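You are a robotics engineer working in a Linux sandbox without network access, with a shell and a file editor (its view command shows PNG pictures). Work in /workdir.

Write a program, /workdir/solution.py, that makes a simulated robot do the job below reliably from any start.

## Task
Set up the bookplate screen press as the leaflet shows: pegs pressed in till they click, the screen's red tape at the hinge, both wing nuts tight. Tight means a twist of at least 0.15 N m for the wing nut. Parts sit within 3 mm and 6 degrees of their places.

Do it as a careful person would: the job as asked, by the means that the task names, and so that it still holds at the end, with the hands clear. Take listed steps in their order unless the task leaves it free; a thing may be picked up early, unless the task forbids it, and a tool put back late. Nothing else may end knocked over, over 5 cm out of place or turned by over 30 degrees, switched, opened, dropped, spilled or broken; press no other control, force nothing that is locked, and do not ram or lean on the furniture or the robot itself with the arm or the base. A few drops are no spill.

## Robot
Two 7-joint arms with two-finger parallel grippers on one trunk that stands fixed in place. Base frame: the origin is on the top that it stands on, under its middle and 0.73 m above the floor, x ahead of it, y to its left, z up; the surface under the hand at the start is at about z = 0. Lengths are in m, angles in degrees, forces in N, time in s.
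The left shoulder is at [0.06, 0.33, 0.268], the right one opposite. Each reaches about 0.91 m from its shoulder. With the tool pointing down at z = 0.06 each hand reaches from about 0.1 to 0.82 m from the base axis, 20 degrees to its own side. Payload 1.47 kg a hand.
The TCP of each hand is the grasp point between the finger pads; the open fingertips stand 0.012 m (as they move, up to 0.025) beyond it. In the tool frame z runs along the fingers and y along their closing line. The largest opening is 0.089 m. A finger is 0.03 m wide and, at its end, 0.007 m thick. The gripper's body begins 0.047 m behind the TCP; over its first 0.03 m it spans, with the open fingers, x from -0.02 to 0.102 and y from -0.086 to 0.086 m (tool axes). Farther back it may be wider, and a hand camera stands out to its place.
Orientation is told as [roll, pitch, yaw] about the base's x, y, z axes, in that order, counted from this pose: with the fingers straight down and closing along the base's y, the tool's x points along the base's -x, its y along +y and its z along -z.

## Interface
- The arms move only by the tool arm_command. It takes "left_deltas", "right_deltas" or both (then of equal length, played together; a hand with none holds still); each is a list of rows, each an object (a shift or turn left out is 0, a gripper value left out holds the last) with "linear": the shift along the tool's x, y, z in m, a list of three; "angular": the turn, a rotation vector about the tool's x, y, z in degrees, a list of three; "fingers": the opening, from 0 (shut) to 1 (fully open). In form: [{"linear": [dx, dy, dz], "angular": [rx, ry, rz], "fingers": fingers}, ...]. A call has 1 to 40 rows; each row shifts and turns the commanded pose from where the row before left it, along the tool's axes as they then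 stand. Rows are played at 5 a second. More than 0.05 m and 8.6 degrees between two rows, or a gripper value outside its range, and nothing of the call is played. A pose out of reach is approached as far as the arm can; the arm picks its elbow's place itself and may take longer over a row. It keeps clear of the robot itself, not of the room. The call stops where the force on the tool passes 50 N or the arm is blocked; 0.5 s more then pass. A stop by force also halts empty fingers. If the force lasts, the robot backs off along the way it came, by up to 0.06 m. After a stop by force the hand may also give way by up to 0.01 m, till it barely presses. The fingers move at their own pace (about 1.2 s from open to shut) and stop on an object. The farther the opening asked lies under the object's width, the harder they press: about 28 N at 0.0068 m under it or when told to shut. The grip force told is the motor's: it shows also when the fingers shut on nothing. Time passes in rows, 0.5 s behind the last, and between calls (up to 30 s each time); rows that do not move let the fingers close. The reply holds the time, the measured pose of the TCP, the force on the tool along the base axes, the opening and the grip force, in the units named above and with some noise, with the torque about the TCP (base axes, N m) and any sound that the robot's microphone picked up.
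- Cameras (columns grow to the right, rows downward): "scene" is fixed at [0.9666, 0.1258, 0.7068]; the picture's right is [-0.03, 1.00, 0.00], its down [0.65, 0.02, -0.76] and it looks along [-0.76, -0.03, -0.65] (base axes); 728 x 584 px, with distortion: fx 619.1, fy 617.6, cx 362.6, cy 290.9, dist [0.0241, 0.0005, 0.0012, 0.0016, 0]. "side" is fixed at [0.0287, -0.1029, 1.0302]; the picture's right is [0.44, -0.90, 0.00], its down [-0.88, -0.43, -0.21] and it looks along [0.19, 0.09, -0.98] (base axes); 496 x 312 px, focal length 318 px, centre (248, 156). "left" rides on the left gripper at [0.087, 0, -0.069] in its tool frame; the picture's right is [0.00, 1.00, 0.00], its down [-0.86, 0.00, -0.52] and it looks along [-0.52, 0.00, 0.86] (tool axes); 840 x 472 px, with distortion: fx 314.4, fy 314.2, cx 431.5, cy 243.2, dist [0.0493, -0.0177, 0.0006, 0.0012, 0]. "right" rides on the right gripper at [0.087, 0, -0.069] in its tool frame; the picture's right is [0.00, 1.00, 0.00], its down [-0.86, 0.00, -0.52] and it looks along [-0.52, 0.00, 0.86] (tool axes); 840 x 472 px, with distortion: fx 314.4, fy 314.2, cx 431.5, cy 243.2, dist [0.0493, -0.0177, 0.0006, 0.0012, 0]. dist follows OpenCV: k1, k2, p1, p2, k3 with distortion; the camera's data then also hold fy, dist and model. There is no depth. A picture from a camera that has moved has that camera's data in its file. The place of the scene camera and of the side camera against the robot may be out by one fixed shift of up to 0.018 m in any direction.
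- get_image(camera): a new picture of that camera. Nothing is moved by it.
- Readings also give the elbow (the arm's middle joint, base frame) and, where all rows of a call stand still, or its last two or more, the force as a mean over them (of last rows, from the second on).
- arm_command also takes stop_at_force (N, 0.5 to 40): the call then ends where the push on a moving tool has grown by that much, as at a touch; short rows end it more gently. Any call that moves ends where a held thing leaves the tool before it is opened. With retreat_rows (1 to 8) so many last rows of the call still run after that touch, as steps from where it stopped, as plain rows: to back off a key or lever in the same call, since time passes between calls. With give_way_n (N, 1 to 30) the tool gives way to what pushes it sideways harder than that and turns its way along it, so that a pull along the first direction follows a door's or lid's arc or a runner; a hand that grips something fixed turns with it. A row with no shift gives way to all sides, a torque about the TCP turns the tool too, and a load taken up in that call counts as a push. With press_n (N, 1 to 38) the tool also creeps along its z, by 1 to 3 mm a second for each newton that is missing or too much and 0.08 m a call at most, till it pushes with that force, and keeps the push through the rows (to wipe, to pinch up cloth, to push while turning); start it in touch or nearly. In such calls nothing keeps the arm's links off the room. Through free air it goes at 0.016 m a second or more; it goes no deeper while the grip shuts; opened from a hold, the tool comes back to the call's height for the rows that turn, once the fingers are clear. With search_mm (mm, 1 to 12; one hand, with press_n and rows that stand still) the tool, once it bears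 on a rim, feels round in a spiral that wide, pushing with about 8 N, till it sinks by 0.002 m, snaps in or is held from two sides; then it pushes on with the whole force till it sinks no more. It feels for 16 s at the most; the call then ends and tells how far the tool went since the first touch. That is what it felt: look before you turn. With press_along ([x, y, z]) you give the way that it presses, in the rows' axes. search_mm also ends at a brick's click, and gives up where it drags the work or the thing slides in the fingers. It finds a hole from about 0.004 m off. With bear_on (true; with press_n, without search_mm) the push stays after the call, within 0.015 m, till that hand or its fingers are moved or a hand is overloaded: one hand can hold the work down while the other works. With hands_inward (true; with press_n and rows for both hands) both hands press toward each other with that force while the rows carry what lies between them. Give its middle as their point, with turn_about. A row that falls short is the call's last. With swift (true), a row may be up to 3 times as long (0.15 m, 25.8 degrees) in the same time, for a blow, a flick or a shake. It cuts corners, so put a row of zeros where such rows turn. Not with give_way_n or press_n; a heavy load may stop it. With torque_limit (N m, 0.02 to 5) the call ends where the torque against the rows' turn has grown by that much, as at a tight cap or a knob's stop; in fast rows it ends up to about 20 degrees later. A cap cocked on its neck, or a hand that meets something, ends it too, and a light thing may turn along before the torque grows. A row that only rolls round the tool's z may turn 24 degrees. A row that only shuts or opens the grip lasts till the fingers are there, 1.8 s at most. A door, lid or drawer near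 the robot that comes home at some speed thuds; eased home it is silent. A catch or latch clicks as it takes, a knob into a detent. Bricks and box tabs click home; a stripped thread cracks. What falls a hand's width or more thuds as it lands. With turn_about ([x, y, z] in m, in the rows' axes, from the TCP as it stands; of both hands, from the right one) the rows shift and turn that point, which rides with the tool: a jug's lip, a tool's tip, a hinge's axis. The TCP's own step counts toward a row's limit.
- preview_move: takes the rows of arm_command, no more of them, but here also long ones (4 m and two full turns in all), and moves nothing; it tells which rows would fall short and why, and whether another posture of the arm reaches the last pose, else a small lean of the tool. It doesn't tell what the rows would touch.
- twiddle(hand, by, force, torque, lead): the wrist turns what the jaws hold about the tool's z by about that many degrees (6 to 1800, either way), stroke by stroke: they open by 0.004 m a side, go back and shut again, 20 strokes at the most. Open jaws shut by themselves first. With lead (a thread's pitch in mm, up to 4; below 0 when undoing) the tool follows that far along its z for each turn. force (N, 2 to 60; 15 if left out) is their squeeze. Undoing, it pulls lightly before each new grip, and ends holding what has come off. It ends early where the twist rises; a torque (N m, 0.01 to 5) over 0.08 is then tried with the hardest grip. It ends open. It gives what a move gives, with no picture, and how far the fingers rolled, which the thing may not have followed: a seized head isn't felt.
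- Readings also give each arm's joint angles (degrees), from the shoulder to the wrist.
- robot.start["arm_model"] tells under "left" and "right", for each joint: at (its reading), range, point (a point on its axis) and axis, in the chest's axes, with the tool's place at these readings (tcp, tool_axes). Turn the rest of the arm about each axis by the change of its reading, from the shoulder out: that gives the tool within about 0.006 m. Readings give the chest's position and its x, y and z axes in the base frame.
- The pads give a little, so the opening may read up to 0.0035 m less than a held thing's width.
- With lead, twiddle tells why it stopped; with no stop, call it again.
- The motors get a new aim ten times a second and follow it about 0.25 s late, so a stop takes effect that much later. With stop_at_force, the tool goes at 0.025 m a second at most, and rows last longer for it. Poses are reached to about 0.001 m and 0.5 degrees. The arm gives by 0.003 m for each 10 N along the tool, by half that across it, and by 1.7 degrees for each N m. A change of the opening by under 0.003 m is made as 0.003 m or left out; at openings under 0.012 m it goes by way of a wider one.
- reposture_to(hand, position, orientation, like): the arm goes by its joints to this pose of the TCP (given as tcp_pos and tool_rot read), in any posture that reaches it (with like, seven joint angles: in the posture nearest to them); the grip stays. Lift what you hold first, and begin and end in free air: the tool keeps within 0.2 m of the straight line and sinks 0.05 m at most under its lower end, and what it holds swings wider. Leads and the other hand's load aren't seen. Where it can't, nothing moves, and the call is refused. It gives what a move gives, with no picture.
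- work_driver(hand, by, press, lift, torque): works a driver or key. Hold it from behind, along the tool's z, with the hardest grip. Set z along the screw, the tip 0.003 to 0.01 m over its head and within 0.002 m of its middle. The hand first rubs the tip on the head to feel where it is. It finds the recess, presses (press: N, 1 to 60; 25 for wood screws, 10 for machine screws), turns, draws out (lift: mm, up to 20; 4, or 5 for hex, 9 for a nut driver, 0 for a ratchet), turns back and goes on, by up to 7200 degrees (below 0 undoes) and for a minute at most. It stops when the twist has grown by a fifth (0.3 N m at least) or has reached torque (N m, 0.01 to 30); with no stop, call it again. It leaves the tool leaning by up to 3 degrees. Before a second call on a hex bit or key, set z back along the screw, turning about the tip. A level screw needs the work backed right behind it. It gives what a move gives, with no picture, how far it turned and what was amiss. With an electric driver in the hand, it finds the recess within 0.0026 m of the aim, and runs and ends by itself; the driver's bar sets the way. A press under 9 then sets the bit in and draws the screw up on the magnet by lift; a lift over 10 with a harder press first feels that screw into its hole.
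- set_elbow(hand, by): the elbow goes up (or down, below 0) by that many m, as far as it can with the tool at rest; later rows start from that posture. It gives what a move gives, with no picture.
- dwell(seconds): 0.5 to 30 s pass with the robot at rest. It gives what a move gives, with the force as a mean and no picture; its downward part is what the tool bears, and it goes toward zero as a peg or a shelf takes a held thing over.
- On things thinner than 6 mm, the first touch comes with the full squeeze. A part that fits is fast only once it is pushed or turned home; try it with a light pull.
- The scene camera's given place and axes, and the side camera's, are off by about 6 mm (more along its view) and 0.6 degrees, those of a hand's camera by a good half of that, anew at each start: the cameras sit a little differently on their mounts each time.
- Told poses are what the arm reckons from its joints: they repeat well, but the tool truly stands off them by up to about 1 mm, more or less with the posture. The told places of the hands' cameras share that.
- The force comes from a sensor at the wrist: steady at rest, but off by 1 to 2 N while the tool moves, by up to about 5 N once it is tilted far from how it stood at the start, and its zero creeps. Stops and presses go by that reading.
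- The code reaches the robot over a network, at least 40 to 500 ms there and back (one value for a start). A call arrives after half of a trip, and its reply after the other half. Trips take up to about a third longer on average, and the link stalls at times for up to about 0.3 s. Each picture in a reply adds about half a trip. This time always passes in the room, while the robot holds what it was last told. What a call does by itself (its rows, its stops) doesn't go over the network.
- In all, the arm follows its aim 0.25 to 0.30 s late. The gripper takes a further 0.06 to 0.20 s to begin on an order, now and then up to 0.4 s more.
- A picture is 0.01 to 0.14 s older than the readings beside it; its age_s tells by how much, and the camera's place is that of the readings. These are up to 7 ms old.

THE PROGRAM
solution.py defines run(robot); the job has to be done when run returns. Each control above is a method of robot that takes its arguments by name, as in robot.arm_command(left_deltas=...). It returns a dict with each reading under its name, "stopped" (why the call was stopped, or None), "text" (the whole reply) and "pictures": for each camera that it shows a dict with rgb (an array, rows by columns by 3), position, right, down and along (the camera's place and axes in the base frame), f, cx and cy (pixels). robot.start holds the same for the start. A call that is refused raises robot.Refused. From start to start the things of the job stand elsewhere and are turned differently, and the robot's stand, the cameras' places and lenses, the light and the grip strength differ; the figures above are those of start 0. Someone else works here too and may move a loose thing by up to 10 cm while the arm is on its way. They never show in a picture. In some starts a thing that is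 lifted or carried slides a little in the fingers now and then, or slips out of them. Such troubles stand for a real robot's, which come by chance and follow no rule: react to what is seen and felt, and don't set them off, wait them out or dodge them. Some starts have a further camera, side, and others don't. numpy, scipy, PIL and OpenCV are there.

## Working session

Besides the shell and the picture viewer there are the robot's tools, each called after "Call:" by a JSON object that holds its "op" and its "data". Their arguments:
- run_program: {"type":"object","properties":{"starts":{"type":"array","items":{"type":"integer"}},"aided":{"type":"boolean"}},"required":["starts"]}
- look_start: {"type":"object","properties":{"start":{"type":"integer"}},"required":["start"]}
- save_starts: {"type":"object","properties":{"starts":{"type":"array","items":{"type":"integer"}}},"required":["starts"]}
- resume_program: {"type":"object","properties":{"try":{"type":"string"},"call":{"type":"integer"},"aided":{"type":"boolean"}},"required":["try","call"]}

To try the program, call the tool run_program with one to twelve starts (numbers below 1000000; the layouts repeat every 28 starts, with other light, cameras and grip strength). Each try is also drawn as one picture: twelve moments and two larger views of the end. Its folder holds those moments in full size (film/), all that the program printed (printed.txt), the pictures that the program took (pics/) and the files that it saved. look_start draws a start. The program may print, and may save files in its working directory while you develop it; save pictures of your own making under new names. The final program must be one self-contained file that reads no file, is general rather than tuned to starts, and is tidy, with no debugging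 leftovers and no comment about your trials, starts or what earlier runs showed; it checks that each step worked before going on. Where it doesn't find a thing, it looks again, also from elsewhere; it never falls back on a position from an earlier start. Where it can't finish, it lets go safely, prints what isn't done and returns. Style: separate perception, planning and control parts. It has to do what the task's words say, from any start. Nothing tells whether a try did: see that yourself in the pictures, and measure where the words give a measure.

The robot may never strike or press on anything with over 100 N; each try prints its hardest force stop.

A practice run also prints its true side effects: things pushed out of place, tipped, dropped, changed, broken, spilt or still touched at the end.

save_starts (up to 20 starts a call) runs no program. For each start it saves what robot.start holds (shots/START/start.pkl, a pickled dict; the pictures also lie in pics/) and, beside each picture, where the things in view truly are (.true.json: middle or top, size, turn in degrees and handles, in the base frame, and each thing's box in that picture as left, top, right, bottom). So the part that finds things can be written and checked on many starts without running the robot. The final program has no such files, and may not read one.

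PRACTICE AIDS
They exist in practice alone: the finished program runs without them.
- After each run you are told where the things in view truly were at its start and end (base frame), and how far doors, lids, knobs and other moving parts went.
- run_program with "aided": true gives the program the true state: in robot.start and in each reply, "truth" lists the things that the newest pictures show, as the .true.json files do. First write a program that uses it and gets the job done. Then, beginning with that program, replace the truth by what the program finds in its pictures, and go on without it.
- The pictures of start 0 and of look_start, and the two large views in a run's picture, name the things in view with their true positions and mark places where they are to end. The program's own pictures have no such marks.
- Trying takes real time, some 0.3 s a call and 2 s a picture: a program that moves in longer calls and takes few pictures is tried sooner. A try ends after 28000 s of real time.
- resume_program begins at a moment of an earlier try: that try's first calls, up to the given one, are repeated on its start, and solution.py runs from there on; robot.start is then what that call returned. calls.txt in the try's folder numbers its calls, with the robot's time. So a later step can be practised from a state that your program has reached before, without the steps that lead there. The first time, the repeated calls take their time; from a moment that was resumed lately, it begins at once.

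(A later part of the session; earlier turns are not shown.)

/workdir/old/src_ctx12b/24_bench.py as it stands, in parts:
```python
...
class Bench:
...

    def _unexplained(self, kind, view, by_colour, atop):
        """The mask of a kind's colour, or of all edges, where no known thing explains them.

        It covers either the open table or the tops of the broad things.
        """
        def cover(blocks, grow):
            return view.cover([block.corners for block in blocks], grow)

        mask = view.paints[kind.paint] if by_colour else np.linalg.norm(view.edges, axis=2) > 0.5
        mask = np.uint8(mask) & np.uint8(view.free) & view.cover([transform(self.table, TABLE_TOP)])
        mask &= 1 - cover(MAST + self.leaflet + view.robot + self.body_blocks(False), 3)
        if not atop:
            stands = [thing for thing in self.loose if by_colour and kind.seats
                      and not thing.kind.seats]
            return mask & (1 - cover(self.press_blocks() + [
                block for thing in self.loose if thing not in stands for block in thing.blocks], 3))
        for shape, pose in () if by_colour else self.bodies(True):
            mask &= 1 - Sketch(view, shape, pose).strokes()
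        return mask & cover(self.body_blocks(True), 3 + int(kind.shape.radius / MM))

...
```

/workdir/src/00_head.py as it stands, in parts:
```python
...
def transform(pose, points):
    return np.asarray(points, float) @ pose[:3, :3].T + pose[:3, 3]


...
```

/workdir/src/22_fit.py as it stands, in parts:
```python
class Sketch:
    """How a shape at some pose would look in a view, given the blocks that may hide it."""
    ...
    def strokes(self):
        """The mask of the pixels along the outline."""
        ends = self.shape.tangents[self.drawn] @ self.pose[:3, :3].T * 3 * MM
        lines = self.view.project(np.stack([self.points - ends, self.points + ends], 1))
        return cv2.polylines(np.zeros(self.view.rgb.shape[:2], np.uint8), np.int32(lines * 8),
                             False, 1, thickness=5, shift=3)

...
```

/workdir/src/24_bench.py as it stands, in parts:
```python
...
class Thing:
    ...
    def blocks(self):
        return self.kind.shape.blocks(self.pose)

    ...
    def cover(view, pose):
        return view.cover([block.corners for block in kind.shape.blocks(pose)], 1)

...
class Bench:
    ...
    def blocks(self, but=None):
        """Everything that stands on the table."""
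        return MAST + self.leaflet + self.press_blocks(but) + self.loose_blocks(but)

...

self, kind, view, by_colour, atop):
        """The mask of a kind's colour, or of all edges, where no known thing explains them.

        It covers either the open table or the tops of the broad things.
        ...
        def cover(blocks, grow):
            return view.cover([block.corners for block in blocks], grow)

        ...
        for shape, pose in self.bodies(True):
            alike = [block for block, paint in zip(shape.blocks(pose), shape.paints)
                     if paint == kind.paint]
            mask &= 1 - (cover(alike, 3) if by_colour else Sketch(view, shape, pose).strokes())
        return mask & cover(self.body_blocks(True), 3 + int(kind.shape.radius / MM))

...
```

```bash
cd /workdir && cat src/00_head.py src/10_shapes.py src/12_parts.py; grep -n "GREYS\|load_skin" src/*.py
```

```text
"""Sets up the bookplate screen press in the order of its leaflet.

The file has five parts: geometry and dimensions, perception, planning, control and the job.
Lengths are in metres, angles in degrees, forces in newtons; a pose is a 4 x 4 matrix.
"""
import copy
import itertools
from contextlib import contextmanager
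from dataclasses import dataclass, field, replace
from functools import cached_property, lru_cache, partial

import cv2
import numpy as np
from scipy.optimize import least_squares
from scipy.spatial import ConvexHull
from scipy.spatial.transform import Rotation


class Trouble(Exception):
    """A step did not work out."""


# ======================================================================================
# Geometry
# ======================================================================================

MM = 0.001


def rigid(rotation=np.eye(3), position=(0, 0, 0)):
    pose = np.eye(4)
    pose[:3, :3], pose[:3, 3] = rotation, position
    return pose


def shift(x=0.0, y=0.0, z=0.0):
    return rigid(position=(x, y, z))


def turn(axis, degrees):
    i, j = {"x": (1, 2), "y": (2, 0), "z": (0, 1)}[axis]
    cos, sin = np.cos(np.radians(degrees)), np.sin(np.radians(degrees))
    pose = np.eye(4)
    pose[i, i], pose[i, j], pose[j, i], pose[j, j] = cos, -sin, sin, cos
    return pose


def nudge(step):
    """The pose of a shift (step[:3]) and a rotation vector in radians (step[3:])."""
    return rigid(cv2.Rodrigues(np.array(step[3:], float))[0], step[:3])


def invert(pose):
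    return rigid(pose[:3, :3].T, -pose[:3, :3].T @ pose[:3, 3])


def transform(pose, points):
    return np.asarray(points, float) @ pose[:3, :3].T + pose[:3, 3]


def difference(a, b):
    """The shift and the rotation vector (degrees) that take pose a to pose b, in a's axes."""
    step = invert(a) @ b
    return step[:3, 3], Rotation.from_matrix(step[:3, :3]).as_rotvec(degrees=True)


def gap(a, b):
    """Distance and angle between two poses."""
    return tuple(float(np.linalg.norm(part)) for part in difference(a, b))


def close(a, b, distance, angle):
    """Whether two poses lie within a distance and an angle of each other."""
    return bool(np.all(np.less(gap(a, b), (distance, angle))))


def blend(a, b, share):
    linear, angular = difference(a, b)
    return a @ nudge(share * np.r_[linear, np.radians(angular)])


def heading(pose, axis=0):
    """Compass direction of one of a pose's axes."""
    return float(np.degrees(np.arctan2(pose[1, axis], pose[0, axis])))


def slant(pose):
    """Angle between a pose's z axis and the vertical, up or down."""
    return float(np.degrees(np.arccos(min(1.0, abs(pose[2, 2])))))


def box(x, y, z):
    """Corners of a box from its three ranges in millimetres."""
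    return np.array(list(itertools.product(x, y, z)), float) * MM


def drum(radius, z, centre=(0, 0), sides=24):
    """Corners of an upright cylinder; all in millimetres."""
    angles = np.linspace(0, 2 * np.pi, sides, endpoint=False)
    ring = np.c_[np.cos(angles), np.sin(angles)] * radius + centre
    return np.array([(x, y, height) for height in z for x, y in ring]) * MM


def turned(*profile):
    """Corners of a convex body of revolution from pairs of radius and height in millimetres."""
    return np.vstack([drum(radius, [height]) for radius, height in profile])


def spot(radius, z, centre=(0, 0)):
    """Corners of an almost flat disc that stands for the mouth of a hole; in millimetres."""
    return np.vstack([drum(radius, [z], centre), np.array([*centre, z + 0.05]) * MM])


UP = np.array([0.0, 0, 1])
DOWN = turn("y", 180)


@dataclass(eq=False)
class Block:
    """An obstacle: a box with rounded edges, given by its middle's pose and its half sizes."""
    pose: np.ndarray
    half: np.ndarray
    radius: float = 0.0

    @classmethod
    def around(cls, pose, corners, radius=0.0):
        low, high = corners.min(0), corners.max(0)
        return cls(pose @ shift(*(low + high) / 2), (high - low) / 2, radius)

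    def _local(self, points):
        return (points - self.pose[:3, 3]) @ self.pose[:3, :3]

    @property
    def corners(self):
        if not self.radius:
            return transform(self.pose, box(*[(-1, 1)] * 3) / MM * self.half)
        signs = np.array([row for row in itertools.product((-1, 0, 1), repeat=3) if any(row)])
        bulge = signs / np.linalg.norm(signs, axis=1, keepdims=True) * self.radius
        return transform(self.pose, signs * self.half + bulge)

    def distance(self, points):
        excess = np.abs(self._local(points)) - self.half
        outside = np.linalg.norm(np.maximum(excess, 0), axis=-1)
        return outside + np.minimum(excess.max(-1), 0) - self.radius

    def _crossings(self, points, rays):
        """How far along the rays from some points the block is entered and left."""
        points, rays = self._local(points), rays @ self.pose[:3, :3] + 1e-12
        half = self.half + 0.8 * self.radius
        near, far = (-half - points) / rays, (half - points) / rays
        return np.minimum(near, far).max(1), np.maximum(near, far).min(1)

    def hides(self, points, eye):
        """Which points this block hides from an eye."""
        enters, leaves = self._crossings(points, eye - points)
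        return np.maximum(enters, 0.01) < np.minimum(leaves, 1)

    def top(self, points):
        """The height of its top over each of some points, or zero."""
        enters, leaves = self._crossings(points * (1, 1, 0), UP)
        return np.where(enters < leaves, leaves, 0)


class Shape:
    """A body made of painted convex solids, with sample points on its edges and faces."""

    def __init__(self, spacing, *solids):
        self.paints, self.solids = zip(*solids)
        self.corners = np.vstack(self.solids)
        self.middle = (self.corners.min(0) + self.corners.max(0)) / 2
        self.radius = np.linalg.norm(self.corners - self.middle, axis=1).max()
        hulls = [ConvexHull(corners) for corners in self.solids]
        planes = [np.unique(hull.equations.round(6), axis=0) for hull in hulls]
        self.planes = np.vstack(planes)
        self.groups = np.cumsum([0] + [len(group) for group in planes[:-1]])
        edges = np.array([row for hull in hulls for row in self._edges(hull, spacing * MM)])
        self.points, self.tangents, self.sides = edges[:, 0], edges[:, 1], edges[:, 2:]
        on_level_face = np.abs(self.sides[..., 2]).max(1) > 0.99
        self.creased = (edges[:, 2] * edges[:, 3]).sum(1) < np.where(on_level_face, 0.8, 0.5)
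        self.dabs = {}
        for paint, hull in zip(self.paints, hulls):
            if paint:
                self.dabs[paint] = np.vstack([self.dabs.get(paint, np.zeros((0, 2, 3))),
                                              self._dabs(hull, 2 * spacing * MM)])

    @staticmethod
    def _edges(hull, spacing):
        for face, neighbours in enumerate(hull.neighbors):
            for opposite, other in enumerate(neighbours):
                sides = hull.equations[[face, other], :3]
                if other > face and sides[0] @ sides[1] < 0.995:
                    a, b = hull.points[np.delete(hull.simplices[face], opposite)]
                    length = np.linalg.norm(b - a)
                    count = max(1, round(length / spacing))
                    for share in (np.arange(count) + 0.5) / count:
                        yield a + share * (b - a), (b - a) / length, *sides

    @staticmethod
    def _dabs(hull, spacing):
        """Points strewn over a solid's surface, each with the normal there."""
        triangles = hull.points[hull.simplices]
        spans = triangles[:, 1:] - triangles[:, :1]
        areas = np.linalg.norm(np.cross(spans[:, 0], spans[:, 1]), axis=1)
        random, count = np.random.default_rng(0), int(hull.area / spacing ** 2) + 1
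        faces = random.choice(len(areas), count, p=areas / areas.sum())
        points = np.einsum("ni,nij->nj", random.dirichlet((1, 1, 1), count), triangles[faces])
        normals = hull.equations[faces, :3]
        return np.stack([points + 0.1 * MM * normals, normals], 1)

    def blocks(self, pose):
        return [Block.around(pose, corners) for corners in self.solids
                if np.ptp(corners[:, 2]) > 0.4 * MM]

    def hides(self, points, eye):
        """Which points this body hides from an eye; both are given in its own frame."""
        here = points @ self.planes[:, :3].T + self.planes[:, 3]
        there = self.planes[:, :3] @ eye + self.planes[:, 3]
        crossing = here / np.where(here == there, 1e-9, here - there)
        enters = np.where(here > 0, np.where(there > 0, 2, crossing), 0)
        leaves = np.where((here <= 0) & (there > 0), crossing, 1)
        return (np.maximum.reduceat(enters, self.groups, axis=1)
                < np.minimum.reduceat(leaves, self.groups, axis=1)).any(1)

    def outline(self, eye):
        """The indices of the edge points that show from an eye."""
        facing = np.einsum("nij,nj->ni", self.sides, eye - self.points) > 0
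        drawn = np.flatnonzero(np.where(facing.all(1), self.creased, facing.any(1)))
        lifted = (self.points[drawn] + 0.1 * MM * self.sides[drawn].sum(1)
                  + 0.002 * (eye - self.points[drawn]))
        return drawn[~self.hides(lifted, eye)]


# ======================================================================================
# Dimensions
# ======================================================================================

# ---- The robot

MAX_OPENING = 89 * MM
PAD_HALF_WIDTH = 15.5 * MM
CAMERA_SEAT = np.array([87, 0, -69]) * MM
HAND_BOXES = [box((-24, 24), (-53, 53), (-65, -42)),
              box((-37, 37), (-55, 55), (-150, -65)),
              box((72, 103), (-18, 18), (-112, -61)),
              box((37, 72), (-18, 18), (-130, -85)),
              box((-55, -37), (-16, 16), (-122, -82))]
MAST = [Block.around(np.eye(4), box((-2, 2), (-2, 2), (-50, 0)), 47 * MM),
        Block.around(np.eye(4), box((-100, 70), (-25, 25), (88, 108))),
        Block.around(np.eye(4), box((-32, 32), (-32, 32), (30, 90))),
        Block.around(shift(z=0.1) @ turn("y", -12), box((-18, 18), (-16, 16), (0, 900)))]
TABLE = Block.around(np.eye(4), box((-500, 1000), (-1000, 1000), (-100, 0)))


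def finger_reach(opening):
    """How far the fingertips stand beyond the TCP; they swing on 55 mm links."""
    return 25.4 * MM - 55 * MM + np.sqrt((55 * MM) ** 2 - (opening / 2 - 9 * MM) ** 2)


def finger_boxes(opening):
    """Pad, backing and knuckle of both fingers in the tool frame."""
    side, tip = opening / 2 / MM, finger_reach(opening) / MM
    return [box(x, sign * (side + np.array(y)), tip + np.array(z))
            for x, y, z in (((-15.5, 15.5), (0, 7), (-42, 0)),
                            ((-9, 9), (7, 13), (-50, -8)),
                            ((-15, 15), (0, 19), (-70, -42)),
                            ((-12, 12), (19, 50 - side / 5), (-88, -56)))
            for sign in (1, -1)]


# ---- The press board. Its frame lies on the table under the middle of the hinge; x points from
# the pegs to the hinge.

BOARD_TOP = 20 * MM
YELLOW_HOLES = np.array([(-85, 25, 20), (-85, -25, 20), (-122, 54, 20)]) * MM
BLACK_HOLES = np.array([(-187, 68, 20), (-187, -68, 20)]) * MM
RINGS = np.vstack([YELLOW_HOLES, BLACK_HOLES])
RING_RADIUS = 8.15 * MM
STUDS = np.array([(-32, 55, 0), (-32, -55, 0)]) * MM
SLOT = np.array([-132, -110, 20]) * MM
TABLE_TOP = box((-530, 270), (-610, 610), [0])


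def board_shape():
    solids = [box((-212.2, 10.3), (-125.1, 105.2), (0, 19.9)),
              box((-65, -3), (-89, 89), (31, 34)),
              box((-46, -42.7), (-89, 89), (34, 43)),
              box((-183.8, -80.2), (-121, -99), (20, 32.1)),
              np.vstack([box((-178, -86), (-113.6, -106.4), [32.1]), SLOT + (0, 0, 12.2 * MM)])]
    for side in (1, -1):
        solids += [box((-65, -46), (side * 86, side * 89), (34, 43)),
                   box((-21.5, -6.5), (side * 39, side * 42), (34, 41)),
                   box((-21.5, -6.5), (side * 68, side * 71), (34, 41)),
                   box((-7, 7), (side * 90.2, side * 101), (20, 39.5)),
                   drum(2.8, (34, 84), (-32, side * 55), 12),
                   drum(2.8, (20, 26), (-122, side * 36), 12)]
    solids += [spot(radius, 20, ring[:2]) for ring in RINGS / MM for radius in (3, 7.1, 9.3)]
    return Shape(3, *[(None, corners) for corners in solids])


BOARD = board_shape()

# ---- The leaflet. Its frame lies under the middle of its lower edge; x points away from the press.

LEAFLET_LEAN = turn("y", 30)
LEAFLET_HALF_WIDTH = 210 * MM


def leaflet_blocks(pose, half_width=LEAFLET_HALF_WIDTH):
    across = (-half_width / MM, half_width / MM)
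    return [Block.around(pose @ LEAFLET_LEAN, box((0, 90), across, (0, 307))),
            Block.around(pose, box((0, 195), across, (0, 8)))]


# ---- The loose things

@dataclass(eq=False)
class Grasp:
    """A way to hold a part: the frame between the fingertips in the part's frame.

    The slack is what a part that lies askew between the fingers adds to its width.
    """
    tips: np.ndarray
    width: float
    cost: float = 0.0
    slack: float = 0.0

    @property
    def tool(self):
        return self.tips @ shift(z=-finger_reach(self.width))


def grasps(base, width, leans=(0,), yaws=(0,), cost=0.0, slack=0.0):
    """The grasps at one place; base lies between the fingertips with its z toward the hand.

    A leaning pad keeps its lower corner level with the base and close to it.
    """
    found = []
    for yaw, lean in itertools.product(yaws, leans):
        corner = min(PAD_HALF_WIDTH, 2.5 * MM / np.tan(np.radians(abs(lean) + 1e-6)))
        tips = (base @ turn("z", yaw) @ shift(x=np.sign(lean) * corner) @ turn("y", lean)
                @ shift(x=-np.sign(lean) * PAD_HALF_WIDTH) @ DOWN)
        found.append(Grasp(tips, width * MM, cost + abs(lean) / 50, slack * MM))
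    return found


@dataclass(eq=False)
class Kind:
    """A kind of loose thing.

    paint:    the colour by which it is looked for
    rests:    its poses at rest over the table's origin
    falls:    for each side on which it may land, its poses there, level or tipped across a step
    period:   the least turn about its z that leaves it looking the same
    spreads:  how far it may lie off a guessed pose, along (mm) and about (degrees) each axis
    clarity:  the least match of its outline that is believed
    seats:    its places on the press, in the board's frame
    rims:     heights above a seat at which it catches if it is off to one side, the top one first
    play:     the height above a seat at which a light push leaves it
    run:      how far it can slide back from the stop at its seat
    puts:     grasps with which it can be set into a seat
    takes:    further grasps, which call for the other hand to take it over
    """
    name: str
    shape: Shape
    paint: str
    rests: list
    falls: list = ()
    period: float = 360
    spreads: tuple = (5, 5, 0.5, 0.5, 0.5, 8)
    clarity: float = 0.5
    seats: list = ()
    rims: tuple = ()
    play: float = 0.0
    run: float = 0.0
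    puts: list = ()
    takes: list = ()

    @property
    def twins(self):
        """The turns that leave it looking the same."""
        return [turn("z", yaw) for yaw in np.arange(0, 360, self.period)]

    @property
    def entry(self):
        """The height above a seat under which it has surely gone in."""
        return max(self.play + 2.8 * MM, min(self.rims[-1] - 2.5 * MM, 6 * MM))


def at(x=0.0, y=0.0, z=0.0):
    return shift(x * MM, y * MM, z * MM)


ROUND = 15
LEANS = (0, -15, 15, -30, 30)
BOTH_WAYS = (0, 180)
ON_ITS_SIDE = turn("x", 90)
UPSIDE_DOWN = turn("x", 180)
FROM_THE_SIDE = invert(ON_ITS_SIDE)


def landings(shape, side, angle):
    """The poses of a shape that lies turned onto one side, level or tipped by an angle."""
    poses = [side, *(turn(axis, tip) @ side for axis in "xy" for tip in (-angle, angle))]
    return [shift(z=-transform(pose, shape.corners)[:, 2].min()) @ pose for pose in poses]


def bevelled(radius, height):
    return turned((radius - 0.7, 0), (radius, 0.7), (radius, height - 0.7), (radius - 0.7, height))


def peg(paint, radius, height, holes):
    """A peg's frame lies on its axis under its head."""
    shape = Shape(1.5, (paint, bevelled(radius, height)),
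                  (None, drum(2.5, (-9.6, 0), sides=12)))
    shank = FROM_THE_SIDE @ turn("z", 90) @ at(x=17, z=-5)
    return Kind(f"{paint} peg", shape, paint, period=ROUND,
                rests=[at(z=14), at(z=radius) @ ON_ITS_SIDE, at(z=height) @ UPSIDE_DOWN],
                seats=[shift(*hole) for hole in holes], rims=(10 * MM,), play=4 * MM,
                puts=grasps(at(z=5), 2 * radius, LEANS),
                takes=grasps(shank, 6, yaws=BOTH_WAYS) + grasps(at(z=-2) @ UPSIDE_DOWN, 6))


def wing(side):
    contour = [(5, 0.6), (9.4, 1.8), (18, 10.4), (18.1, 18.5), (12, 19.4), (5, 11.6)]
    return np.array([(side * x, y, z) for x, z in contour for y in (-1.5, 1.5)]) * MM


YELLOW_PEG = peg("yellow", 7, 13, YELLOW_HOLES)
BLACK_PEG = peg("black", 8, 14, BLACK_HOLES)
PEGS = YELLOW_PEG, BLACK_PEG
PLATEN = Kind(
    "platen", Shape(3, ("teal", box((-29, 29), (-46, 46), (0.3, 11.7))),
                    (None, spot(3.35, 11.7, (0, 36))), (None, spot(3.35, 11.7, (0, -36)))),
    "teal", [at()], period=180, seats=[at(-122, 0, 20)], rims=(13 * MM, 6 * MM),
    puts=grasps(at(z=2), 58, LEANS, [90]))
SCREEN = Kind(
    "screen", Shape(5, ("pine", box((55, 75), (-85, 85), (0.3, 19.7))),
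                    ("pine", box((-75, -55), (-85, 85), (0.3, 19.7))),
                    ("pine", box((-55, 55), (65, 85), (0.3, 19.7))),
                    ("pine", box((-55, 55), (-85, -65), (0.3, 19.7))),
                    ("blue", box((-55, 55), (-65, 65), (0, 0.5))),
                    ("red", box((55, 72.8), (-22, 22), (19.7, 20)))),
    "blue", [at()], seats=[at(-122.6, 0, 34)], rims=(9 * MM,), run=12 * MM,
    puts=[grasp for bar in (at(0, 75, 4), at(0, -75, 4), at(-65, 0, 4) @ turn("z", 90))
          for grasp in grasps(bar, 20, LEANS, BOTH_WAYS)])
JAW = Kind(
    "jaw", Shape(2, ("red", box((-31.8, 21.8), (-11.9, 11.9), (0.2, 7.8))),
                 ("red", box((14.2, 21.8), (-11.9, 11.9), (-19.8, 0.2))), (None, spot(3.5, 7.8))),
    "red", [at(z=12.8) @ turn("y", -23), at(z=26), at(z=12) @ ON_ITS_SIDE,
            at(z=12) @ FROM_THE_SIDE, at(z=8) @ UPSIDE_DOWN],
    spreads=(5, 5, 2, 4, 4, 8), seats=[shift(*stud) @ at(z=54) for stud in STUDS],
    rims=(30 * MM, 7 * MM), puts=grasps(at(z=2), 24, LEANS, BOTH_WAYS))
JAW.falls = [landings(JAW.shape, side, 25) for side in (*JAW.rests, turn("y", 90))]
SPACER = Kind(
    "spacer", Shape(1.5, ("white", drum(8.1, (0.75, 8.25))), (None, spot(3.25, 8.25)),
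                    (None, spot(3.25, 0.7))),
    "white", [at(), at(z=8) @ ON_ITS_SIDE], period=ROUND, clarity=0.62,
    seats=[shift(*stud) @ at(z=62) for stud in STUDS], rims=(22 * MM,),
    puts=grasps(at(z=1.4), 16, LEANS))
NUT = Kind(
    "wing nut", Shape(1.5, ("steel", drum(6.8, (0.2, 10.8))), ("steel", wing(1)),
                      ("steel", wing(-1)), (None, spot(3.2, 10.8))),
    "steel", [at(), at(z=19.5) @ UPSIDE_DOWN,
              *(at(z=7) @ ON_ITS_SIDE @ turn("z", roll) for roll in (0, -18, 18))],
    period=180, clarity=0.4,
    seats=[shift(*stud) @ at(z=71) for stud in STUDS], rims=(13 * MM,), play=6.7 * MM,
    puts=grasps(at(z=2), 14, LEANS) + grasps(at(z=2), 14, yaws=(-14, 14), cost=0.3),
    takes=grasps(FROM_THE_SIDE @ turn("z", 90) @ at(x=-8, z=-6.7), 36, yaws=BOTH_WAYS))
NUT_GRIP, = grasps(at(z=3), 14)
WING_ROOM = 46 * MM
THREAD_LEAD = 1.2 * MM
SQUEEGEE = Kind(
    "squeegee", Shape(3, ("beech", np.vstack([box((-44.8, 44.8), (-8, 8), (22, 49.5)),
                                              box((-42, 42), (-5.2, 5.2), [52])])),
                      ("orange", box((-44.8, 44.8), (-2.9, 2.9), (0, 22)))),
    "orange", [at(), at(z=8) @ ON_ITS_SIDE], period=180, spreads=(5, 5, 1.5, 3, 3, 8), clarity=0.45,
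    seats=[shift(*SLOT)], rims=(12 * MM,),
    puts=[grasp for x in (0, -12, 12, -25, 25)
          for grasp in grasps(at(x, 0, 36), 16, LEANS, cost=abs(x) / 60)],
    takes=[grasp for x in (-32, 32)
           for grasp in grasps(FROM_THE_SIDE @ at(x, -26, -5.5), 52, yaws=BOTH_WAYS)])
SQUEEGEE.falls = [landings(SQUEEGEE.shape, side, 18) for side in SQUEEGEE.rests]
RACK = Kind("peg rack", Shape(5, ("pine", box((-90, 48), (-57, 29), (0, 14))),
                              ("pine", box((52, 90), (-54, 58), (0, 5))),
                              ("pine", box((61, 83), (-50, 54), (5, 21)))),
            "pine", [at()], clarity=0.55)
JAW_REST = Kind("jaw rest", Shape(5, ("pine", box((-62, 62), (-30, 30), (0, 6))),
                                  ("pine", box((-62, 62), (-30, -10), (6, 26)))),
                "pine", [at()], clarity=0.6)


@dataclass(eq=False)
class Load:
    """A thing in a hand: its pose in the tool frame and the opening at which it is held.

    The rest is a pose in which it can be let go of.
    """
    kind: Kind
    pose: np.ndarray
    width: float
    rest: np.ndarray = None


STEPS = [YELLOW_PEG, BLACK_PEG, PLATEN, SCREEN, JAW, SPACER, NUT, SQUEEGEE]
src/20_perception.py:19:GREYS = {"black", "white", "steel"}
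src/22_fit.py:61:        view, greys = self.view, GREYS.intersection(self.shape.dabs)
src/24_bench.py:419:                and (kind.paint not in GREYS or view.shows(load_skin(thing), blocks).mean() > 0.6))
src/32_choice.py:23:def load_skin(load):
src/32_choice.py:163:        pose, points = thing.level_pose, load_skin(thing)
src/40_control.py:300:                            *([load_skin(hand.load)] if hand.load else [])])
```

```bash
cd /workdir && cat src/20_perception.py src/22_fit.py
```

```text
# ======================================================================================
# Perception
# ======================================================================================

EDGE_STEP = 0.03

# Ranges of hue, saturation and value, with the press board as white.
PAINTS = {"yellow": ((42, 62), (0.55, 1), (0.3, 9)),
          "black": ((0, 360), (0, 0.45), (0, 0.3)),
          "red": ((345, 372), (0.35, 1), (0.25, 9)),
          "teal": ((180, 205), (0.25, 1), (0.2, 9)),
          "blue": ((206, 235), (0.25, 1), (0.2, 9)),
          "white": ((0, 360), (0, 0.18), (0.55, 9)),
          "steel": ((0, 360), (0, 0.22), (0.25, 9)),
          "pine": ((30, 48), (0.25, 0.62), (0.7, 9)),
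          "beech": ((17, 33), (0.35, 1), (0.15, 9)),
          "orange": ((17, 38), (0.62, 1), (0.2, 9))}
GREYS = {"black", "white", "steel"}


@dataclass
class Camera:
    """What is known of a hand camera beyond its told data.

    The mount is its offset from its told place (shift and rotation vector); white is the colour
    in which it shows the press board.
    """
    mount: np.ndarray = field(default_factory=lambda: np.zeros(6))
    white: np.ndarray = field(default_factory=lambda: np.full(3, 180.0))


class View:
    """A picture of a hand camera with the geometry to measure in it.

    robot lists the blocks of the robot's other parts as they stood at that moment.
    """

    def __init__(self, picture, tool, opening, camera, robot=()):
        self.rgb = picture["rgb"]
        axes = np.array([picture["right"], picture["down"], picture["along"]]).T
        self.told = rigid(Rotation.from_matrix(axes).as_matrix(), picture["position"])
        self.focus = np.array([picture["f"], picture.get("fy", picture["f"])])
        self.middle = np.array([picture["cx"], picture["cy"]])
        self.lens = np.array(picture.get("dist", np.zeros(5)), float)
        self.tool, self.opening, self.camera = tool, opening, camera
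        self.robot = list(robot)
        self.remount(camera.mount)

    def remount(self, mount):
        self.pose = self.told @ nudge(mount)

    def carried_to(self, tool):
        """The same picture as if it had been taken with the tool at another pose."""
        view = copy.copy(self)
        view.pose, view.tool, view.robot = tool @ invert(self.tool) @ self.pose, tool, []
        return view

    def without(self, blocks):
        """The same picture with what some blocks cover left out of account."""
        view = copy.copy(self)
        view.free = self.free * (1 - self.cover([block.corners for block in blocks]))
        return view

    @property
    def eye(self):
        return self.pose[:3, 3]

    def project(self, points):
        local = (np.asarray(points) - self.eye) @ self.pose[:3, :3]
        flat = np.clip(local[..., :2] / np.maximum(local[..., 2:], MM), -30, 30)
        x, y = flat[..., 0], flat[..., 1]
        k1, k2, p1, p2, k3 = self.lens
        square = np.minimum(x * x + y * y, 3.0)
        radial = 1 + square * (k1 + square * (k2 + square * k3))
        bent = np.stack([x * radial + 2 * p1 * x * y + p2 * (square + 2 * x * x),
                         y * radial + 2 * p2 * x * y + p1 * (square + 2 * y * y)], -1)
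        return bent * self.focus + self.middle

    def rays(self, pixels):
        bent = (np.reshape(pixels, (-1, 1, 2)) - self.middle) / self.focus
        flat = cv2.undistortPoints(bent, np.eye(3), self.lens).reshape(-1, 2)
        return np.c_[flat, np.ones(len(flat))] @ self.pose[:3, :3].T

    def ground(self, pixels, height):
        """Where the lines of sight of some pixels meet a level plane."""
        rays = self.rays(pixels)
        return self.eye + rays * ((height - self.eye[2]) / rays[:, 2:])

    def sample(self, image, points):
        """Looks up a grid of points in an image of this view; outside it reads zero."""
        return look_up(image, self.project(points))

    def cover(self, solids, grow=0):
        """The mask of the pixels that some convex solids cover."""
        mask = np.zeros(self.rgb.shape[:2], np.uint8)
        shares = np.linspace(0, 1, 9)[:, None, None, None]
        for corners in solids:
            if len(corners) <= 8:
                corners = (corners * shares + corners[:, None] * (1 - shares)).reshape(-1, 3)
            corners = corners[(corners - self.eye) @ self.pose[:3, 2] > 0.01]
            if len(corners) > 2:
                hull = cv2.convexHull(np.int32(self.project(corners) * 8))
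                cv2.fillConvexPoly(mask, hull, 1, shift=3)
        return cv2.dilate(mask, disc(grow)) if grow else mask

    def patch(self, paint, seed):
        """The mask of the areas of a colour that touch another mask."""
        labels = cv2.connectedComponents(self.paints[paint] & np.uint8(self.free))[1]
        return np.isin(labels, labels[seed > 0]) & (labels > 0)

    @cached_property
    def free(self):
        """The mask of the pixels that the own hand leaves free."""
        hand = finger_boxes(self.opening) + HAND_BOXES[:1]
        mask = 1 - self.cover([transform(self.tool, corners) for corners in hand], 3)
        return np.float32(np.pad(mask[3:-3, 3:-3], 3))

    def shows(self, points, blocks=()):
        """Which points are in the picture and not hidden by the hand or by some blocks."""
        if not len(points):
            return np.zeros(0, bool)
        shown = self.sample(self.free, points[None])[0] > 0.99
        for block in blocks:
            shown &= ~block.hides(points, self.eye)
        return shown

    @cached_property
    def tones(self):
        """The picture, a little smoothed, with the dark tones spread out."""
        return cv2.GaussianBlur(np.float32(self.rgb / self.camera.white) ** 0.7, (0, 0), 0.6)

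    @cached_property
    def edges(self):
        """How sharp an edge runs through each pixel, as a vector at twice its normal's angle."""
        dx, dy = (cv2.Scharr(self.tones, -1, *order) / 32 for order in ((1, 0), (0, 1)))
        doubled = np.dstack([(dx * dx - dy * dy).sum(2), (2 * dx * dy).sum(2)])
        return doubled / (np.linalg.norm(doubled, axis=2, keepdims=True) + EDGE_STEP ** 2)

    @cached_property
    def paints(self):
        """A mask for each paint."""
        balanced = cv2.GaussianBlur(np.float32(self.rgb / self.camera.white), (0, 0), 0.7)
        hue, saturation, value = cv2.split(cv2.cvtColor(balanced, cv2.COLOR_RGB2HSV))
        return {name: np.uint8(((hue - hues[0]) % 360 <= hues[1] - hues[0])
                                 & (saturations[0] <= saturation) & (saturation <= saturations[1])
                                 & (values[0] <= value) & (value <= values[1]))
                for name, (hues, saturations, values) in PAINTS.items()}


def look_up(image, pixels):
    """Reads an image at a grid of pixels; outside it reads zero."""
    return cv2.remap(np.asarray(image, np.float32), np.float32(pixels), None, cv2.INTER_LINEAR)


def disc(radius):
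    return cv2.getStructuringElement(cv2.MORPH_ELLIPSE, (2 * radius + 1,) * 2)


def level_grid(middle, half, pitch):
    """A level, square grid of points; rows run along x, columns along y."""
    ticks = np.arange(-round(half / pitch), round(half / pitch) + 1) * pitch
    x, y = np.meshgrid(ticks, ticks, indexing="ij")
    return np.stack([x, y, 0 * x], -1) + middle


def ring_match(view, grid, pitch):
    """How well the surroundings of each grid point look like one of the board's printed rings."""
    radii = np.linalg.norm(level_grid(np.zeros(3), 12 * MM, pitch), axis=2)
    pattern = 1 - np.exp(-((radii - RING_RADIUS) / (1.1 * MM + 0.3 * pitch)) ** 2)
    pattern[radii < 3 * MM] = 0
    patch = cv2.copyMakeBorder(view.sample(view.rgb[..., 2], grid), *[len(radii) // 2] * 4,
                               cv2.BORDER_REPLICATE)
    return cv2.matchTemplate(patch, pattern.astype(np.float32), cv2.TM_CCOEFF_NORMED)


def spot_board(view):
    """The rough pose of the empty board from the pattern of its rings, or None."""
    pitch = 1 * MM
    grid = level_grid(np.r_[view.eye[:2], BOARD_TOP], 0.33, pitch)
    match = ring_match(view, grid, pitch) * (view.sample(view.free, grid) > 0.99)
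    match = np.clip(cv2.dilate(match, disc(2)) - 0.3, 0, 0.35)
    middle, best = RINGS.mean(0) * (1, 1, 0), (0, None)
    for yaw in range(-40, 41, 2):
        steps = np.rint(transform(turn("z", yaw), RINGS - middle)[:, :2] / pitch).astype(int)
        total = cv2.blur(sum(np.roll(match, -step, (0, 1)) for step in steps), (3, 3))
        if total.max() > best[0]:
            place = grid.reshape(-1, 3)[total.argmax()] * (1, 1, 0)
            best = (total.max(), shift(*place) @ turn("z", yaw) @ shift(*-middle))
    return best[1] if best[0] > 1.1 else None


def measure_ring(view, guess):
    """The pixel of the middle of the ring near a point, or None."""
    pitch = 0.5 * MM
    grid = level_grid(guess, 24 * MM, pitch)
    match = ring_match(view, grid, pitch)
    if match.max() < 0.55:
        return None
    middle = grid.reshape(-1, 3)[match.argmax()].copy()
    angles = np.linspace(0, 2 * np.pi, 48, endpoint=False)
    spokes = np.c_[np.cos(angles), np.sin(angles), 0 * angles]
    radii = RING_RADIUS + np.linspace(-3, 3, 61) * MM
    for _ in range(3):
        profiles = view.sample(view.rgb[..., 2], middle + spokes[:, None] * radii[:, None])
        ink = np.percentile(profiles, 80, axis=1)[:, None] - profiles
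        ink = np.maximum(ink - 0.25 * ink.max(1, keepdims=True), 1e-6)
        found = (ink * radii).sum(1) / ink.sum(1)
        design = spokes + (0, 0, 1)
        circle = np.linalg.lstsq(design, found, rcond=None)[0]
        middle[:2] += circle[:2]
    return view.project(middle) if np.std(design @ circle - found) < 0.3 * MM else None


def calibrate(camera, views, board):
    """Finds a camera's mount and white from several views of the empty board.

    Returns the board's pose as this camera's arm reckons it, or None if the views do not agree.
    """
    sightings = [(view, ring, pixel) for view in views for ring in RINGS
                 if (pixel := measure_ring(view, transform(board, ring))) is not None]
    if len(sightings) < 12:
        return None
    spreads = np.array([4 * MM] * 3 + [0.01] * 3 + [0.05, 0.05, 1 * MM, 0.1])

    def moved(values):
        return board @ nudge(np.r_[values[6:9], 0, 0, values[9]])

    def misses(values):
        for view in views:
            view.remount(values[:6])
        errors = [view.project(transform(moved(values), ring)) - pixel
                  for view, ring, pixel in sightings]
        return np.r_[np.ravel(errors) / 0.4, values / spreads]

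    solution = least_squares(misses, np.zeros(10), x_scale=spreads, loss="soft_l1")
    if np.median(np.abs(misses(solution.x))) > 2:
        return None
    camera.mount, board = solution.x[:6], moved(solution.x)
    blank = transform(board, level_grid((-0.16, -0.02, BOARD_TOP), 20 * MM, 2 * MM))
    colours = np.concatenate([view.sample(view.rgb, blank) for view in views])
    camera.white = np.median(colours, axis=(0, 1))
    return board


class Sketch:
    """How a shape at some pose would look in a view, given the blocks that may hide it."""

    def __init__(self, view, shape, pose, others=()):
        self.view, self.shape, self.pose, self.others = view, shape, pose, others
        self.eye = transform(invert(pose), view.eye)
        drawn = shape.outline(self.eye)
        self.drawn = drawn[self._shown(shape.points[drawn])]
        self.points = transform(pose, shape.points[self.drawn])
        self.pixels = view.project(self.points)
        ahead = view.project(self.points + MM * shape.tangents[self.drawn] @ pose[:3, :3].T)
        along = ahead - self.pixels
        lengths = np.linalg.norm(along, axis=1) + 1e-9
        self.along = along / lengths[:, None]
        self.across = self.along[:, ::-1] * (1, -1)
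        self.weights = lengths / lengths.max(initial=1e-9)
        self.share = len(self.drawn) / max(1, len(drawn))

    def _shown(self, points):
        return self.view.shows(transform(self.pose, points), self.others)

    def _moved(self, points, shifts):
        """Pixels of some points, for each of several small shifts."""
        pixels = self.view.project(points + np.vstack([np.zeros(3), MM * np.eye(3)])[:, None])
        return pixels[0] + np.tensordot(shifts / MM, pixels[1:] - pixels[0], 1)

    def strokes(self):
        """The mask of the pixels along the outline."""
        ends = self.shape.tangents[self.drawn] @ self.pose[:3, :3].T * 3 * MM
        lines = self.view.project(np.stack([self.points - ends, self.points + ends], 1))
        return cv2.polylines(np.zeros(self.view.rgb.shape[:2], np.uint8), np.int32(lines * 8),
                             False, 1, thickness=5, shift=3)

    def edge_match(self, shifts=np.zeros((1, 3)), edges=None):
        """For each shift of the shape, how well its outline lies on edges of the picture."""
        if not len(self.points):
            return np.zeros(len(shifts))
        x, y = self.across.T
        wanted = np.c_[x * x - y * y, 2 * x * y] * (self.weights / self.weights.sum())[:, None]
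        found = look_up(self.view.edges if edges is None else edges,
                        self._moved(self.points, shifts))
        return found.reshape(len(shifts), -1) @ wanted.ravel()

    def paint_match(self, shifts=np.zeros((1, 3))):
        """For each shift of the shape, the share of its surface that has the right colour."""
        total, count = np.zeros(len(shifts)), 0
        for paint, dabs in self.shape.dabs.items():
            dabs = dabs[~self.shape.hides(dabs[:, 0], self.eye)]
            points, normals = dabs[self._shown(dabs[:, 0])].transpose(1, 0, 2)
            if len(points):
                facing = np.clip(3 * normals @ self.eye / np.linalg.norm(self.eye), 0.01, 1)
                pixels = self._moved(transform(self.pose, points), shifts)
                total += look_up(self.view.paints[paint], pixels) @ facing / facing.sum() ** 0.5
                count += facing.sum() ** 0.5
        return total / max(1, count)

    def grey_around(self):
        """The share of a grey shape's close surroundings that is just as grey."""
        view, greys = self.view, GREYS.intersection(self.shape.dabs)
        if not greys or not len(self.points):
            return 0.0
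        step = self.across * 3 * MM * view.focus[0] / np.linalg.norm(self.eye - self.shape.middle)
        pixels = np.vstack([self.pixels + step, self.pixels - step])
        behind = transform(invert(self.pose), view.eye + view.rays(pixels))
        beside = ~self.shape.hides(behind, self.eye) * look_up(view.free, pixels[None])[0]
        grey = np.max([look_up(view.paints[paint], pixels[None])[0] for paint in greys], axis=0)
        return float(grey @ beside / max(1, beside.sum()))

    def edge_offsets(self, reach):
        """How far across the outline the picture's edge lies at each point, and how clear it is."""
        ticks = np.arange(-np.ceil(4 * reach) - 2, np.ceil(4 * reach) + 3) / 2
        lines = self.pixels[:, None] + self.across[:, None] * ticks[:, None]
        tones = sum(look_up(self.view.tones, lines + side * self.along[:, None])
                    for side in (-1, 0, 1)) / 3
        slopes, ticks = np.linalg.norm(tones[:, 2:] - tones[:, :-2], axis=2), ticks[1:-1]
        before, at, after, ticks = slopes[:, :-2], slopes[:, 1:-1], slopes[:, 2:], ticks[1:-1]
        clear = at ** 2 / (at ** 2 + EDGE_STEP ** 2) * ((at >= before) & (at > after))
        best = (clear * at ** 0.3 * np.exp(-0.5 * (ticks / reach) ** 2)).argmax(1)
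        before, at, after, clear = (rows[np.arange(len(best)), best]
                                    for rows in (before, at, after, clear))
        fraction = (after - before) / np.maximum(8 * at - 4 * (before + after), 1e-6)
        return ticks[best] + fraction, clear

    def equations(self, tries, reach):
        """How each of some poses moves the outline's points, how they should move, and weights."""
        points = self.shape.points[self.drawn]
        moved = self.view.project([transform(pose, points) for pose in tries])
        offsets, clear = self.edge_offsets(reach)
        return (((moved - self.pixels) * self.across).sum(2).T, offsets,
                clear * self.weights * min(2, 150 / len(offsets)))


@dataclass
class Fit:
    """A pose of a shape with how well it agrees with the pictures.

    edge:   the match of its outline
    paint:  the share of its surface that has the right colour
    stray:  the share of its surroundings that could be taken for its surface
    share:  the share of it that shows
    """
    pose: np.ndarray
    edge: float
    paint: float
    stray: float
    share: float

    @property
    def score(self):
        """Ranks the poses of one thing."""
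        return (self.edge + 0.5 * self.paint) * min(1.0, 0.5 + self.share)

    @property
    def merit(self):
        """Ranks the places where a thing may be."""
        return (self.score - min(self.stray, 0.3)) * min(1.0, self.share + 0.2)

    @property
    def clarity(self):
        """The match of the outline, with credit for a colour that stands out."""
        return self.edge + 0.3 * max(0, self.paint - self.stray - 0.4)

    def convinces(self, kind, expected=False):
        """Whether a thing of that kind is there; colour counts for less where it is expected."""
        return (self.clarity > kind.clarity and self.paint > (0.05 if expected else 0.3)
                and self.share > 0.4)


class Fitter:
    """Fits a shape that is somewhere near a pose to some views, with blocks that may hide it."""

    def __init__(self, shape, near, views, blocks=(), span=10 * MM):
        self.shape, self.views, self.span = shape, views, span
        self.middle = transform(near, shape.middle)
        self.hiders = []
        for view in views:
            line = np.linspace(self.middle, view.eye, 30)
            self.hiders.append([block for block in [*blocks, *view.robot]
                                if block.distance(line).min() < shape.radius + span + 10 * MM])

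    def sketches(self, pose):
        return [Sketch(view, self.shape, pose, hiders)
                for view, hiders in zip(self.views, self.hiders)]

    def judge(self, pose):
        sketches = self.sketches(pose)
        shares = np.array([sketch.share for sketch in sketches]) + 1e-9
        matches = [(sketch.edge_match()[0], sketch.paint_match()[0], sketch.grey_around())
                   for sketch in sketches]
        return Fit(pose, *np.average(matches, axis=0, weights=shares), shares.max())

    def refine(self, pose, spreads, axes=np.eye(3), reach=3.0):
        """Moves the shape till its outline lies on the edges that are within reach (pixels).

        The spreads tell how far it may shift (mm) along and turn (degrees) about the given axes.
        """
        frame = rigid(axes, transform(pose, self.shape.middle))
        units = np.array(spreads) * np.repeat([MM, np.radians(1)], 3)
        inside, values = invert(frame) @ pose, np.zeros(6)
        for reach in np.geomspace(reach, 0.9, 6):
            pose, *tries = [frame @ nudge((values + 0.01 * step) * units) @ inside
                            for step in np.vstack([np.zeros(6), np.eye(6)])]
            rows = [sketch.equations(tries, reach) for sketch in self.sketches(pose)
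                    if len(sketch.points) > 5]
            if not rows:
                break
            moves, offsets, weights = map(np.concatenate, zip(*rows))
            slopes, step = moves / 0.01, np.zeros(6)
            for scale in (reach, 0.6 * reach, 0.4 * reach, 0.4 * reach):
                trust = weights / (1 + ((offsets - slopes @ step) / scale) ** 2)
                step = np.linalg.solve(slopes.T * trust @ slopes + np.eye(6),
                                       slopes.T * trust @ offsets - values)
            values += step
        return self.judge(frame @ nudge(values * units) @ inside)

    def loosen(self, fit, margin):
        """A fit in which the shape may lean any way, if that matches better by a margin."""
        free = self.refine(fit.pose, (5, 5, 5, 10, 10, 10), reach=4 + self.shape.radius / (15 * MM))
        return max(fit, replace(free, edge=free.edge - margin), key=lambda fit: fit.score)

    def search(self, guesses, spreads, axes=np.eye(3), keep=4):
        """The best fit among some poses, each of which may be off by the span along two axes."""
        blur = max(1 * MM, 0.05 * self.shape.radius)
        shifts = level_grid(np.zeros(3), self.span, max(blur, self.span / 12))
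        shifts = shifts.reshape(-1, 3) @ axes.T
        widths = [blur * view.focus[0] / np.linalg.norm(view.eye - self.middle)
                  for view in self.views]
        fields = [cv2.GaussianBlur(view.edges, (0, 0), width)
                  for view, width in zip(self.views, widths)]
        ranked = []
        for pose in guesses:
            sketches = self.sketches(pose)
            scores = sum(sketch.share * (sketch.edge_match(shifts, edges)
                                         + 0.5 * sketch.paint_match(shifts))
                         for sketch, edges in zip(sketches, fields))
            scores /= sum(sketch.share for sketch in sketches) + 0.05
            ranked.append((scores.max(), shift(*shifts[scores.argmax()]) @ pose))
        starts = []
        for _, pose in sorted(ranked, key=lambda entry: -entry[0]):
            if len(starts) < keep and not any(close(pose, other, 10 * MM, 24) for other in starts):
                starts.append(pose)
        return max((self.refine(pose, spreads, axes, max(3, *widths)) for pose in starts),
                   key=lambda fit: fit.score)
```

```bash
cd /workdir && python3 - <<'E'
p='src/24_bench.py'
s=open(p).read()
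s=s.replace('''
self, kind, view, by_colour, atop):
        """The mask of a kind's''','''
    def _unexplained(self, kind, view, by_colour, atop):
        """The mask of a kind's''')
old='''            alike = [block for block, paint in zip(shape.blocks(pose), shape.paints)
                     if paint == kind.paint]
            mask &= 1 - (cover(alike, 3) if by_colour else Sketch(view, shape, pose).strokes())
'''
new='''            alike = [transform(pose, corners) for paint, corners in zip(shape.paints, shape.solids)
                     if paint == kind.paint]
            mask &= 1 - (view.cover(alike, 3) if by_colour else Sketch(view, shape, pose).strokes())
'''
assert old in s
s=s.replace(old,new)
open(p,'w').write(s)
E
sed -n 15,35p src/32_choice.py; python3 dev/lint.py -l | tail -20; cat dev/t_survey.py | head -60; cat dev/phantoms.py | head -40; cat dev/mk.sh dev/build.sh; nproc
```

```text
    return tool @ shift(z=-distance)


def way_out(tool):
    """The poses through which a part is lifted: straight up, then back along the fingers."""
    return [raised(tool, LIFT), backed(raised(tool, LIFT), STAND_OFF - LIFT)]


def load_skin(load):
    """Points on a held part, in the tool frame."""
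    shape = load.kind.shape
    dabs = [dabs[:, 0] for dabs in shape.dabs.values()]
    return transform(load.pose, np.vstack([shape.corners, *dabs]))


def all_round(kind, choices):
    """Some grasps in each of the turns that leave a kind of thing looking the same."""
    return [replace(grasp, tips=twin @ grasp.tips) for grasp in choices for twin in kind.twins]


def from_above(tool):
undefined self in top
undefined points in top
undefined enters in top
undefined leaves in top
no attribute part.tolist 2145
# replays the survey pictures of runs: t_survey.py DIRS
exec(open('/workdir/dev/lib3.py').read())
KN={'yellow':YELLOW_PEG,'black':BLACK_PEG,'platen':PLATEN,'screen':SCREEN,'clamp':JAW,'spacer':SPACER,'wing':NUT,'squeegee':SQUEEGEE,'rack':RACK,'jaw rest':JAW_REST}
def check(b,T):
    out=[]
    for th in b.loose:
        c=[t for t in T if any(k in t['name'] and K is th.kind for k,K in KN.items())]; t=min(c,key=lambda t:np.linalg.norm(th.middle-t['centre'])) if c else None
        e=np.linalg.norm(th.middle-t['centre'])*1e3 if t else 999; tilt=np.degrees(np.arccos(np.clip(th.pose[2,2],-1,1)))
        out.append('%s %.2f'%(th.kind.name[:2]+th.kind.name[-1],th.score)+(' ERR%.0f t%.0f/%s %s'%(e,tilt,t and t['tilt'],(th.middle*1e3).round()) if e>5 or abs(tilt-t['tilt'])>8 else ''))
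    return ', '.join(out)+' MISSING '+str([(k.name,b.missing(k)) for k in b.SEARCH_ORDER if b.missing(k)])
if __name__=='__main__':
  for d in sys.argv[1:]:
    job=restore(d,0); P=Pics(d,job); b=job.bench; V=[P[i] for i in range(len(P.log)) if P.log[i]['tag'].startswith('finding')]; T=alltruth(V)
    print(d,len(V),'\n was:',check(b,T))
    ov=[v for v in V if abs(v.eye[2]-.35)<.01 and abs(v.eye[0]-.3)<.04]; b.loose=[]; b.seen*=0; t0=time.time(); b.discover(ov)
    print(' now:',len(ov),check(b,T),'%.0fs'%(time.time()-t0))
exec(open('/workdir/dev/lib3.py').read())
import re
KEY={'jaw':'clamp','wing nut':'wing','yellow peg':'yellow','black peg':'black'}
tiles=[]; out=[]
for d in sorted(sum((glob.glob('/workdir/runs/'+a) for a in sys.argv[1:]),[])):
    if not glob.glob(d+'/state0.pkl'): continue
    job=restore(d,0); P=Pics(d,job); i=0; tr=[t for p in P.log for t in p['truth'] or []]
    for l in open(d+'/trace.txt'):
        if m:=re.search(r'PIC \w #(\d+)',l): i=int(m[1])
        if '# discover' in l:
            for n,xyz,s in re.findall(r' (spacer|wing nut|black peg|yellow peg|jaw|squeegee)\[([^\]]*)\]([\d.]+)',l):
                c=np.array(xyz.split(),float)/1e3; s=float(s)
                if s>KINDS[n].clarity+.37 and min([np.linalg.norm((np.array(t['centre'])-c)[:2]) for t in tr if KEY.get(n,n) in t['name']]+[1])>0.025:
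                    print(d[-12:],i,n,(c*1e3).round(),s); out.append((d,i,n,c,s))
                    js=[i] if P.log[i]['tag'][:4]!='find' else range(i+1)
                    v=min((P[j] for j in js),key=lambda v:np.linalg.norm(v.eye-c)+1-v.shows(c[None])[0]); u=v.project(c).astype(int); R=55; Z=2
                    im=np.pad(v.rgb,((R,R),(R,R),(0,0)))[u[1]:u[1]+2*R,u[0]:u[0]+2*R]
                    if im.shape[:2]!=(2*R,2*R): continue
                    im=cv2.resize(im,None,fx=Z,fy=Z,interpolation=cv2.INTER_CUBIC).copy(); cv2.circle(im,(R*Z,R*Z),2,(0,255,0),-1); cv2.putText(im,f'{d[-3:]} {n} {s}',(5,15),0,.5,(255,0,255)); tiles.append(im)
while len(tiles)%6: tiles.append(tiles[0]*0)
cv2.imwrite('/tmp/m.png',np.vstack([np.hstack(tiles[i:i+6]) for i in range(0,len(tiles),6)])[...,::-1]); pickle.dump(out,open('/tmp/ph.pkl','wb'))
#!/bin/bash
# mk.sh [state file] [last step] [extra tail]
cd /workdir; R=None; [ -n "$1" ] && [ "$1" != - ] && R="'/workdir/$1'"
echo "RESUME=$R; LAST=${2:-99}" > /tmp/cfg.py
cat $(ls src/*.py | grep -v 90_run) dev/rec.py /tmp/cfg.py dev/spy.py $3 > solution.py; python3 -m py_compile solution.py
python3 dev/lint.py
#!/bin/bash
cd /workdir; cat src/*.py "$@" > solution.py; python3 -m py_compile solution.py
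2
```

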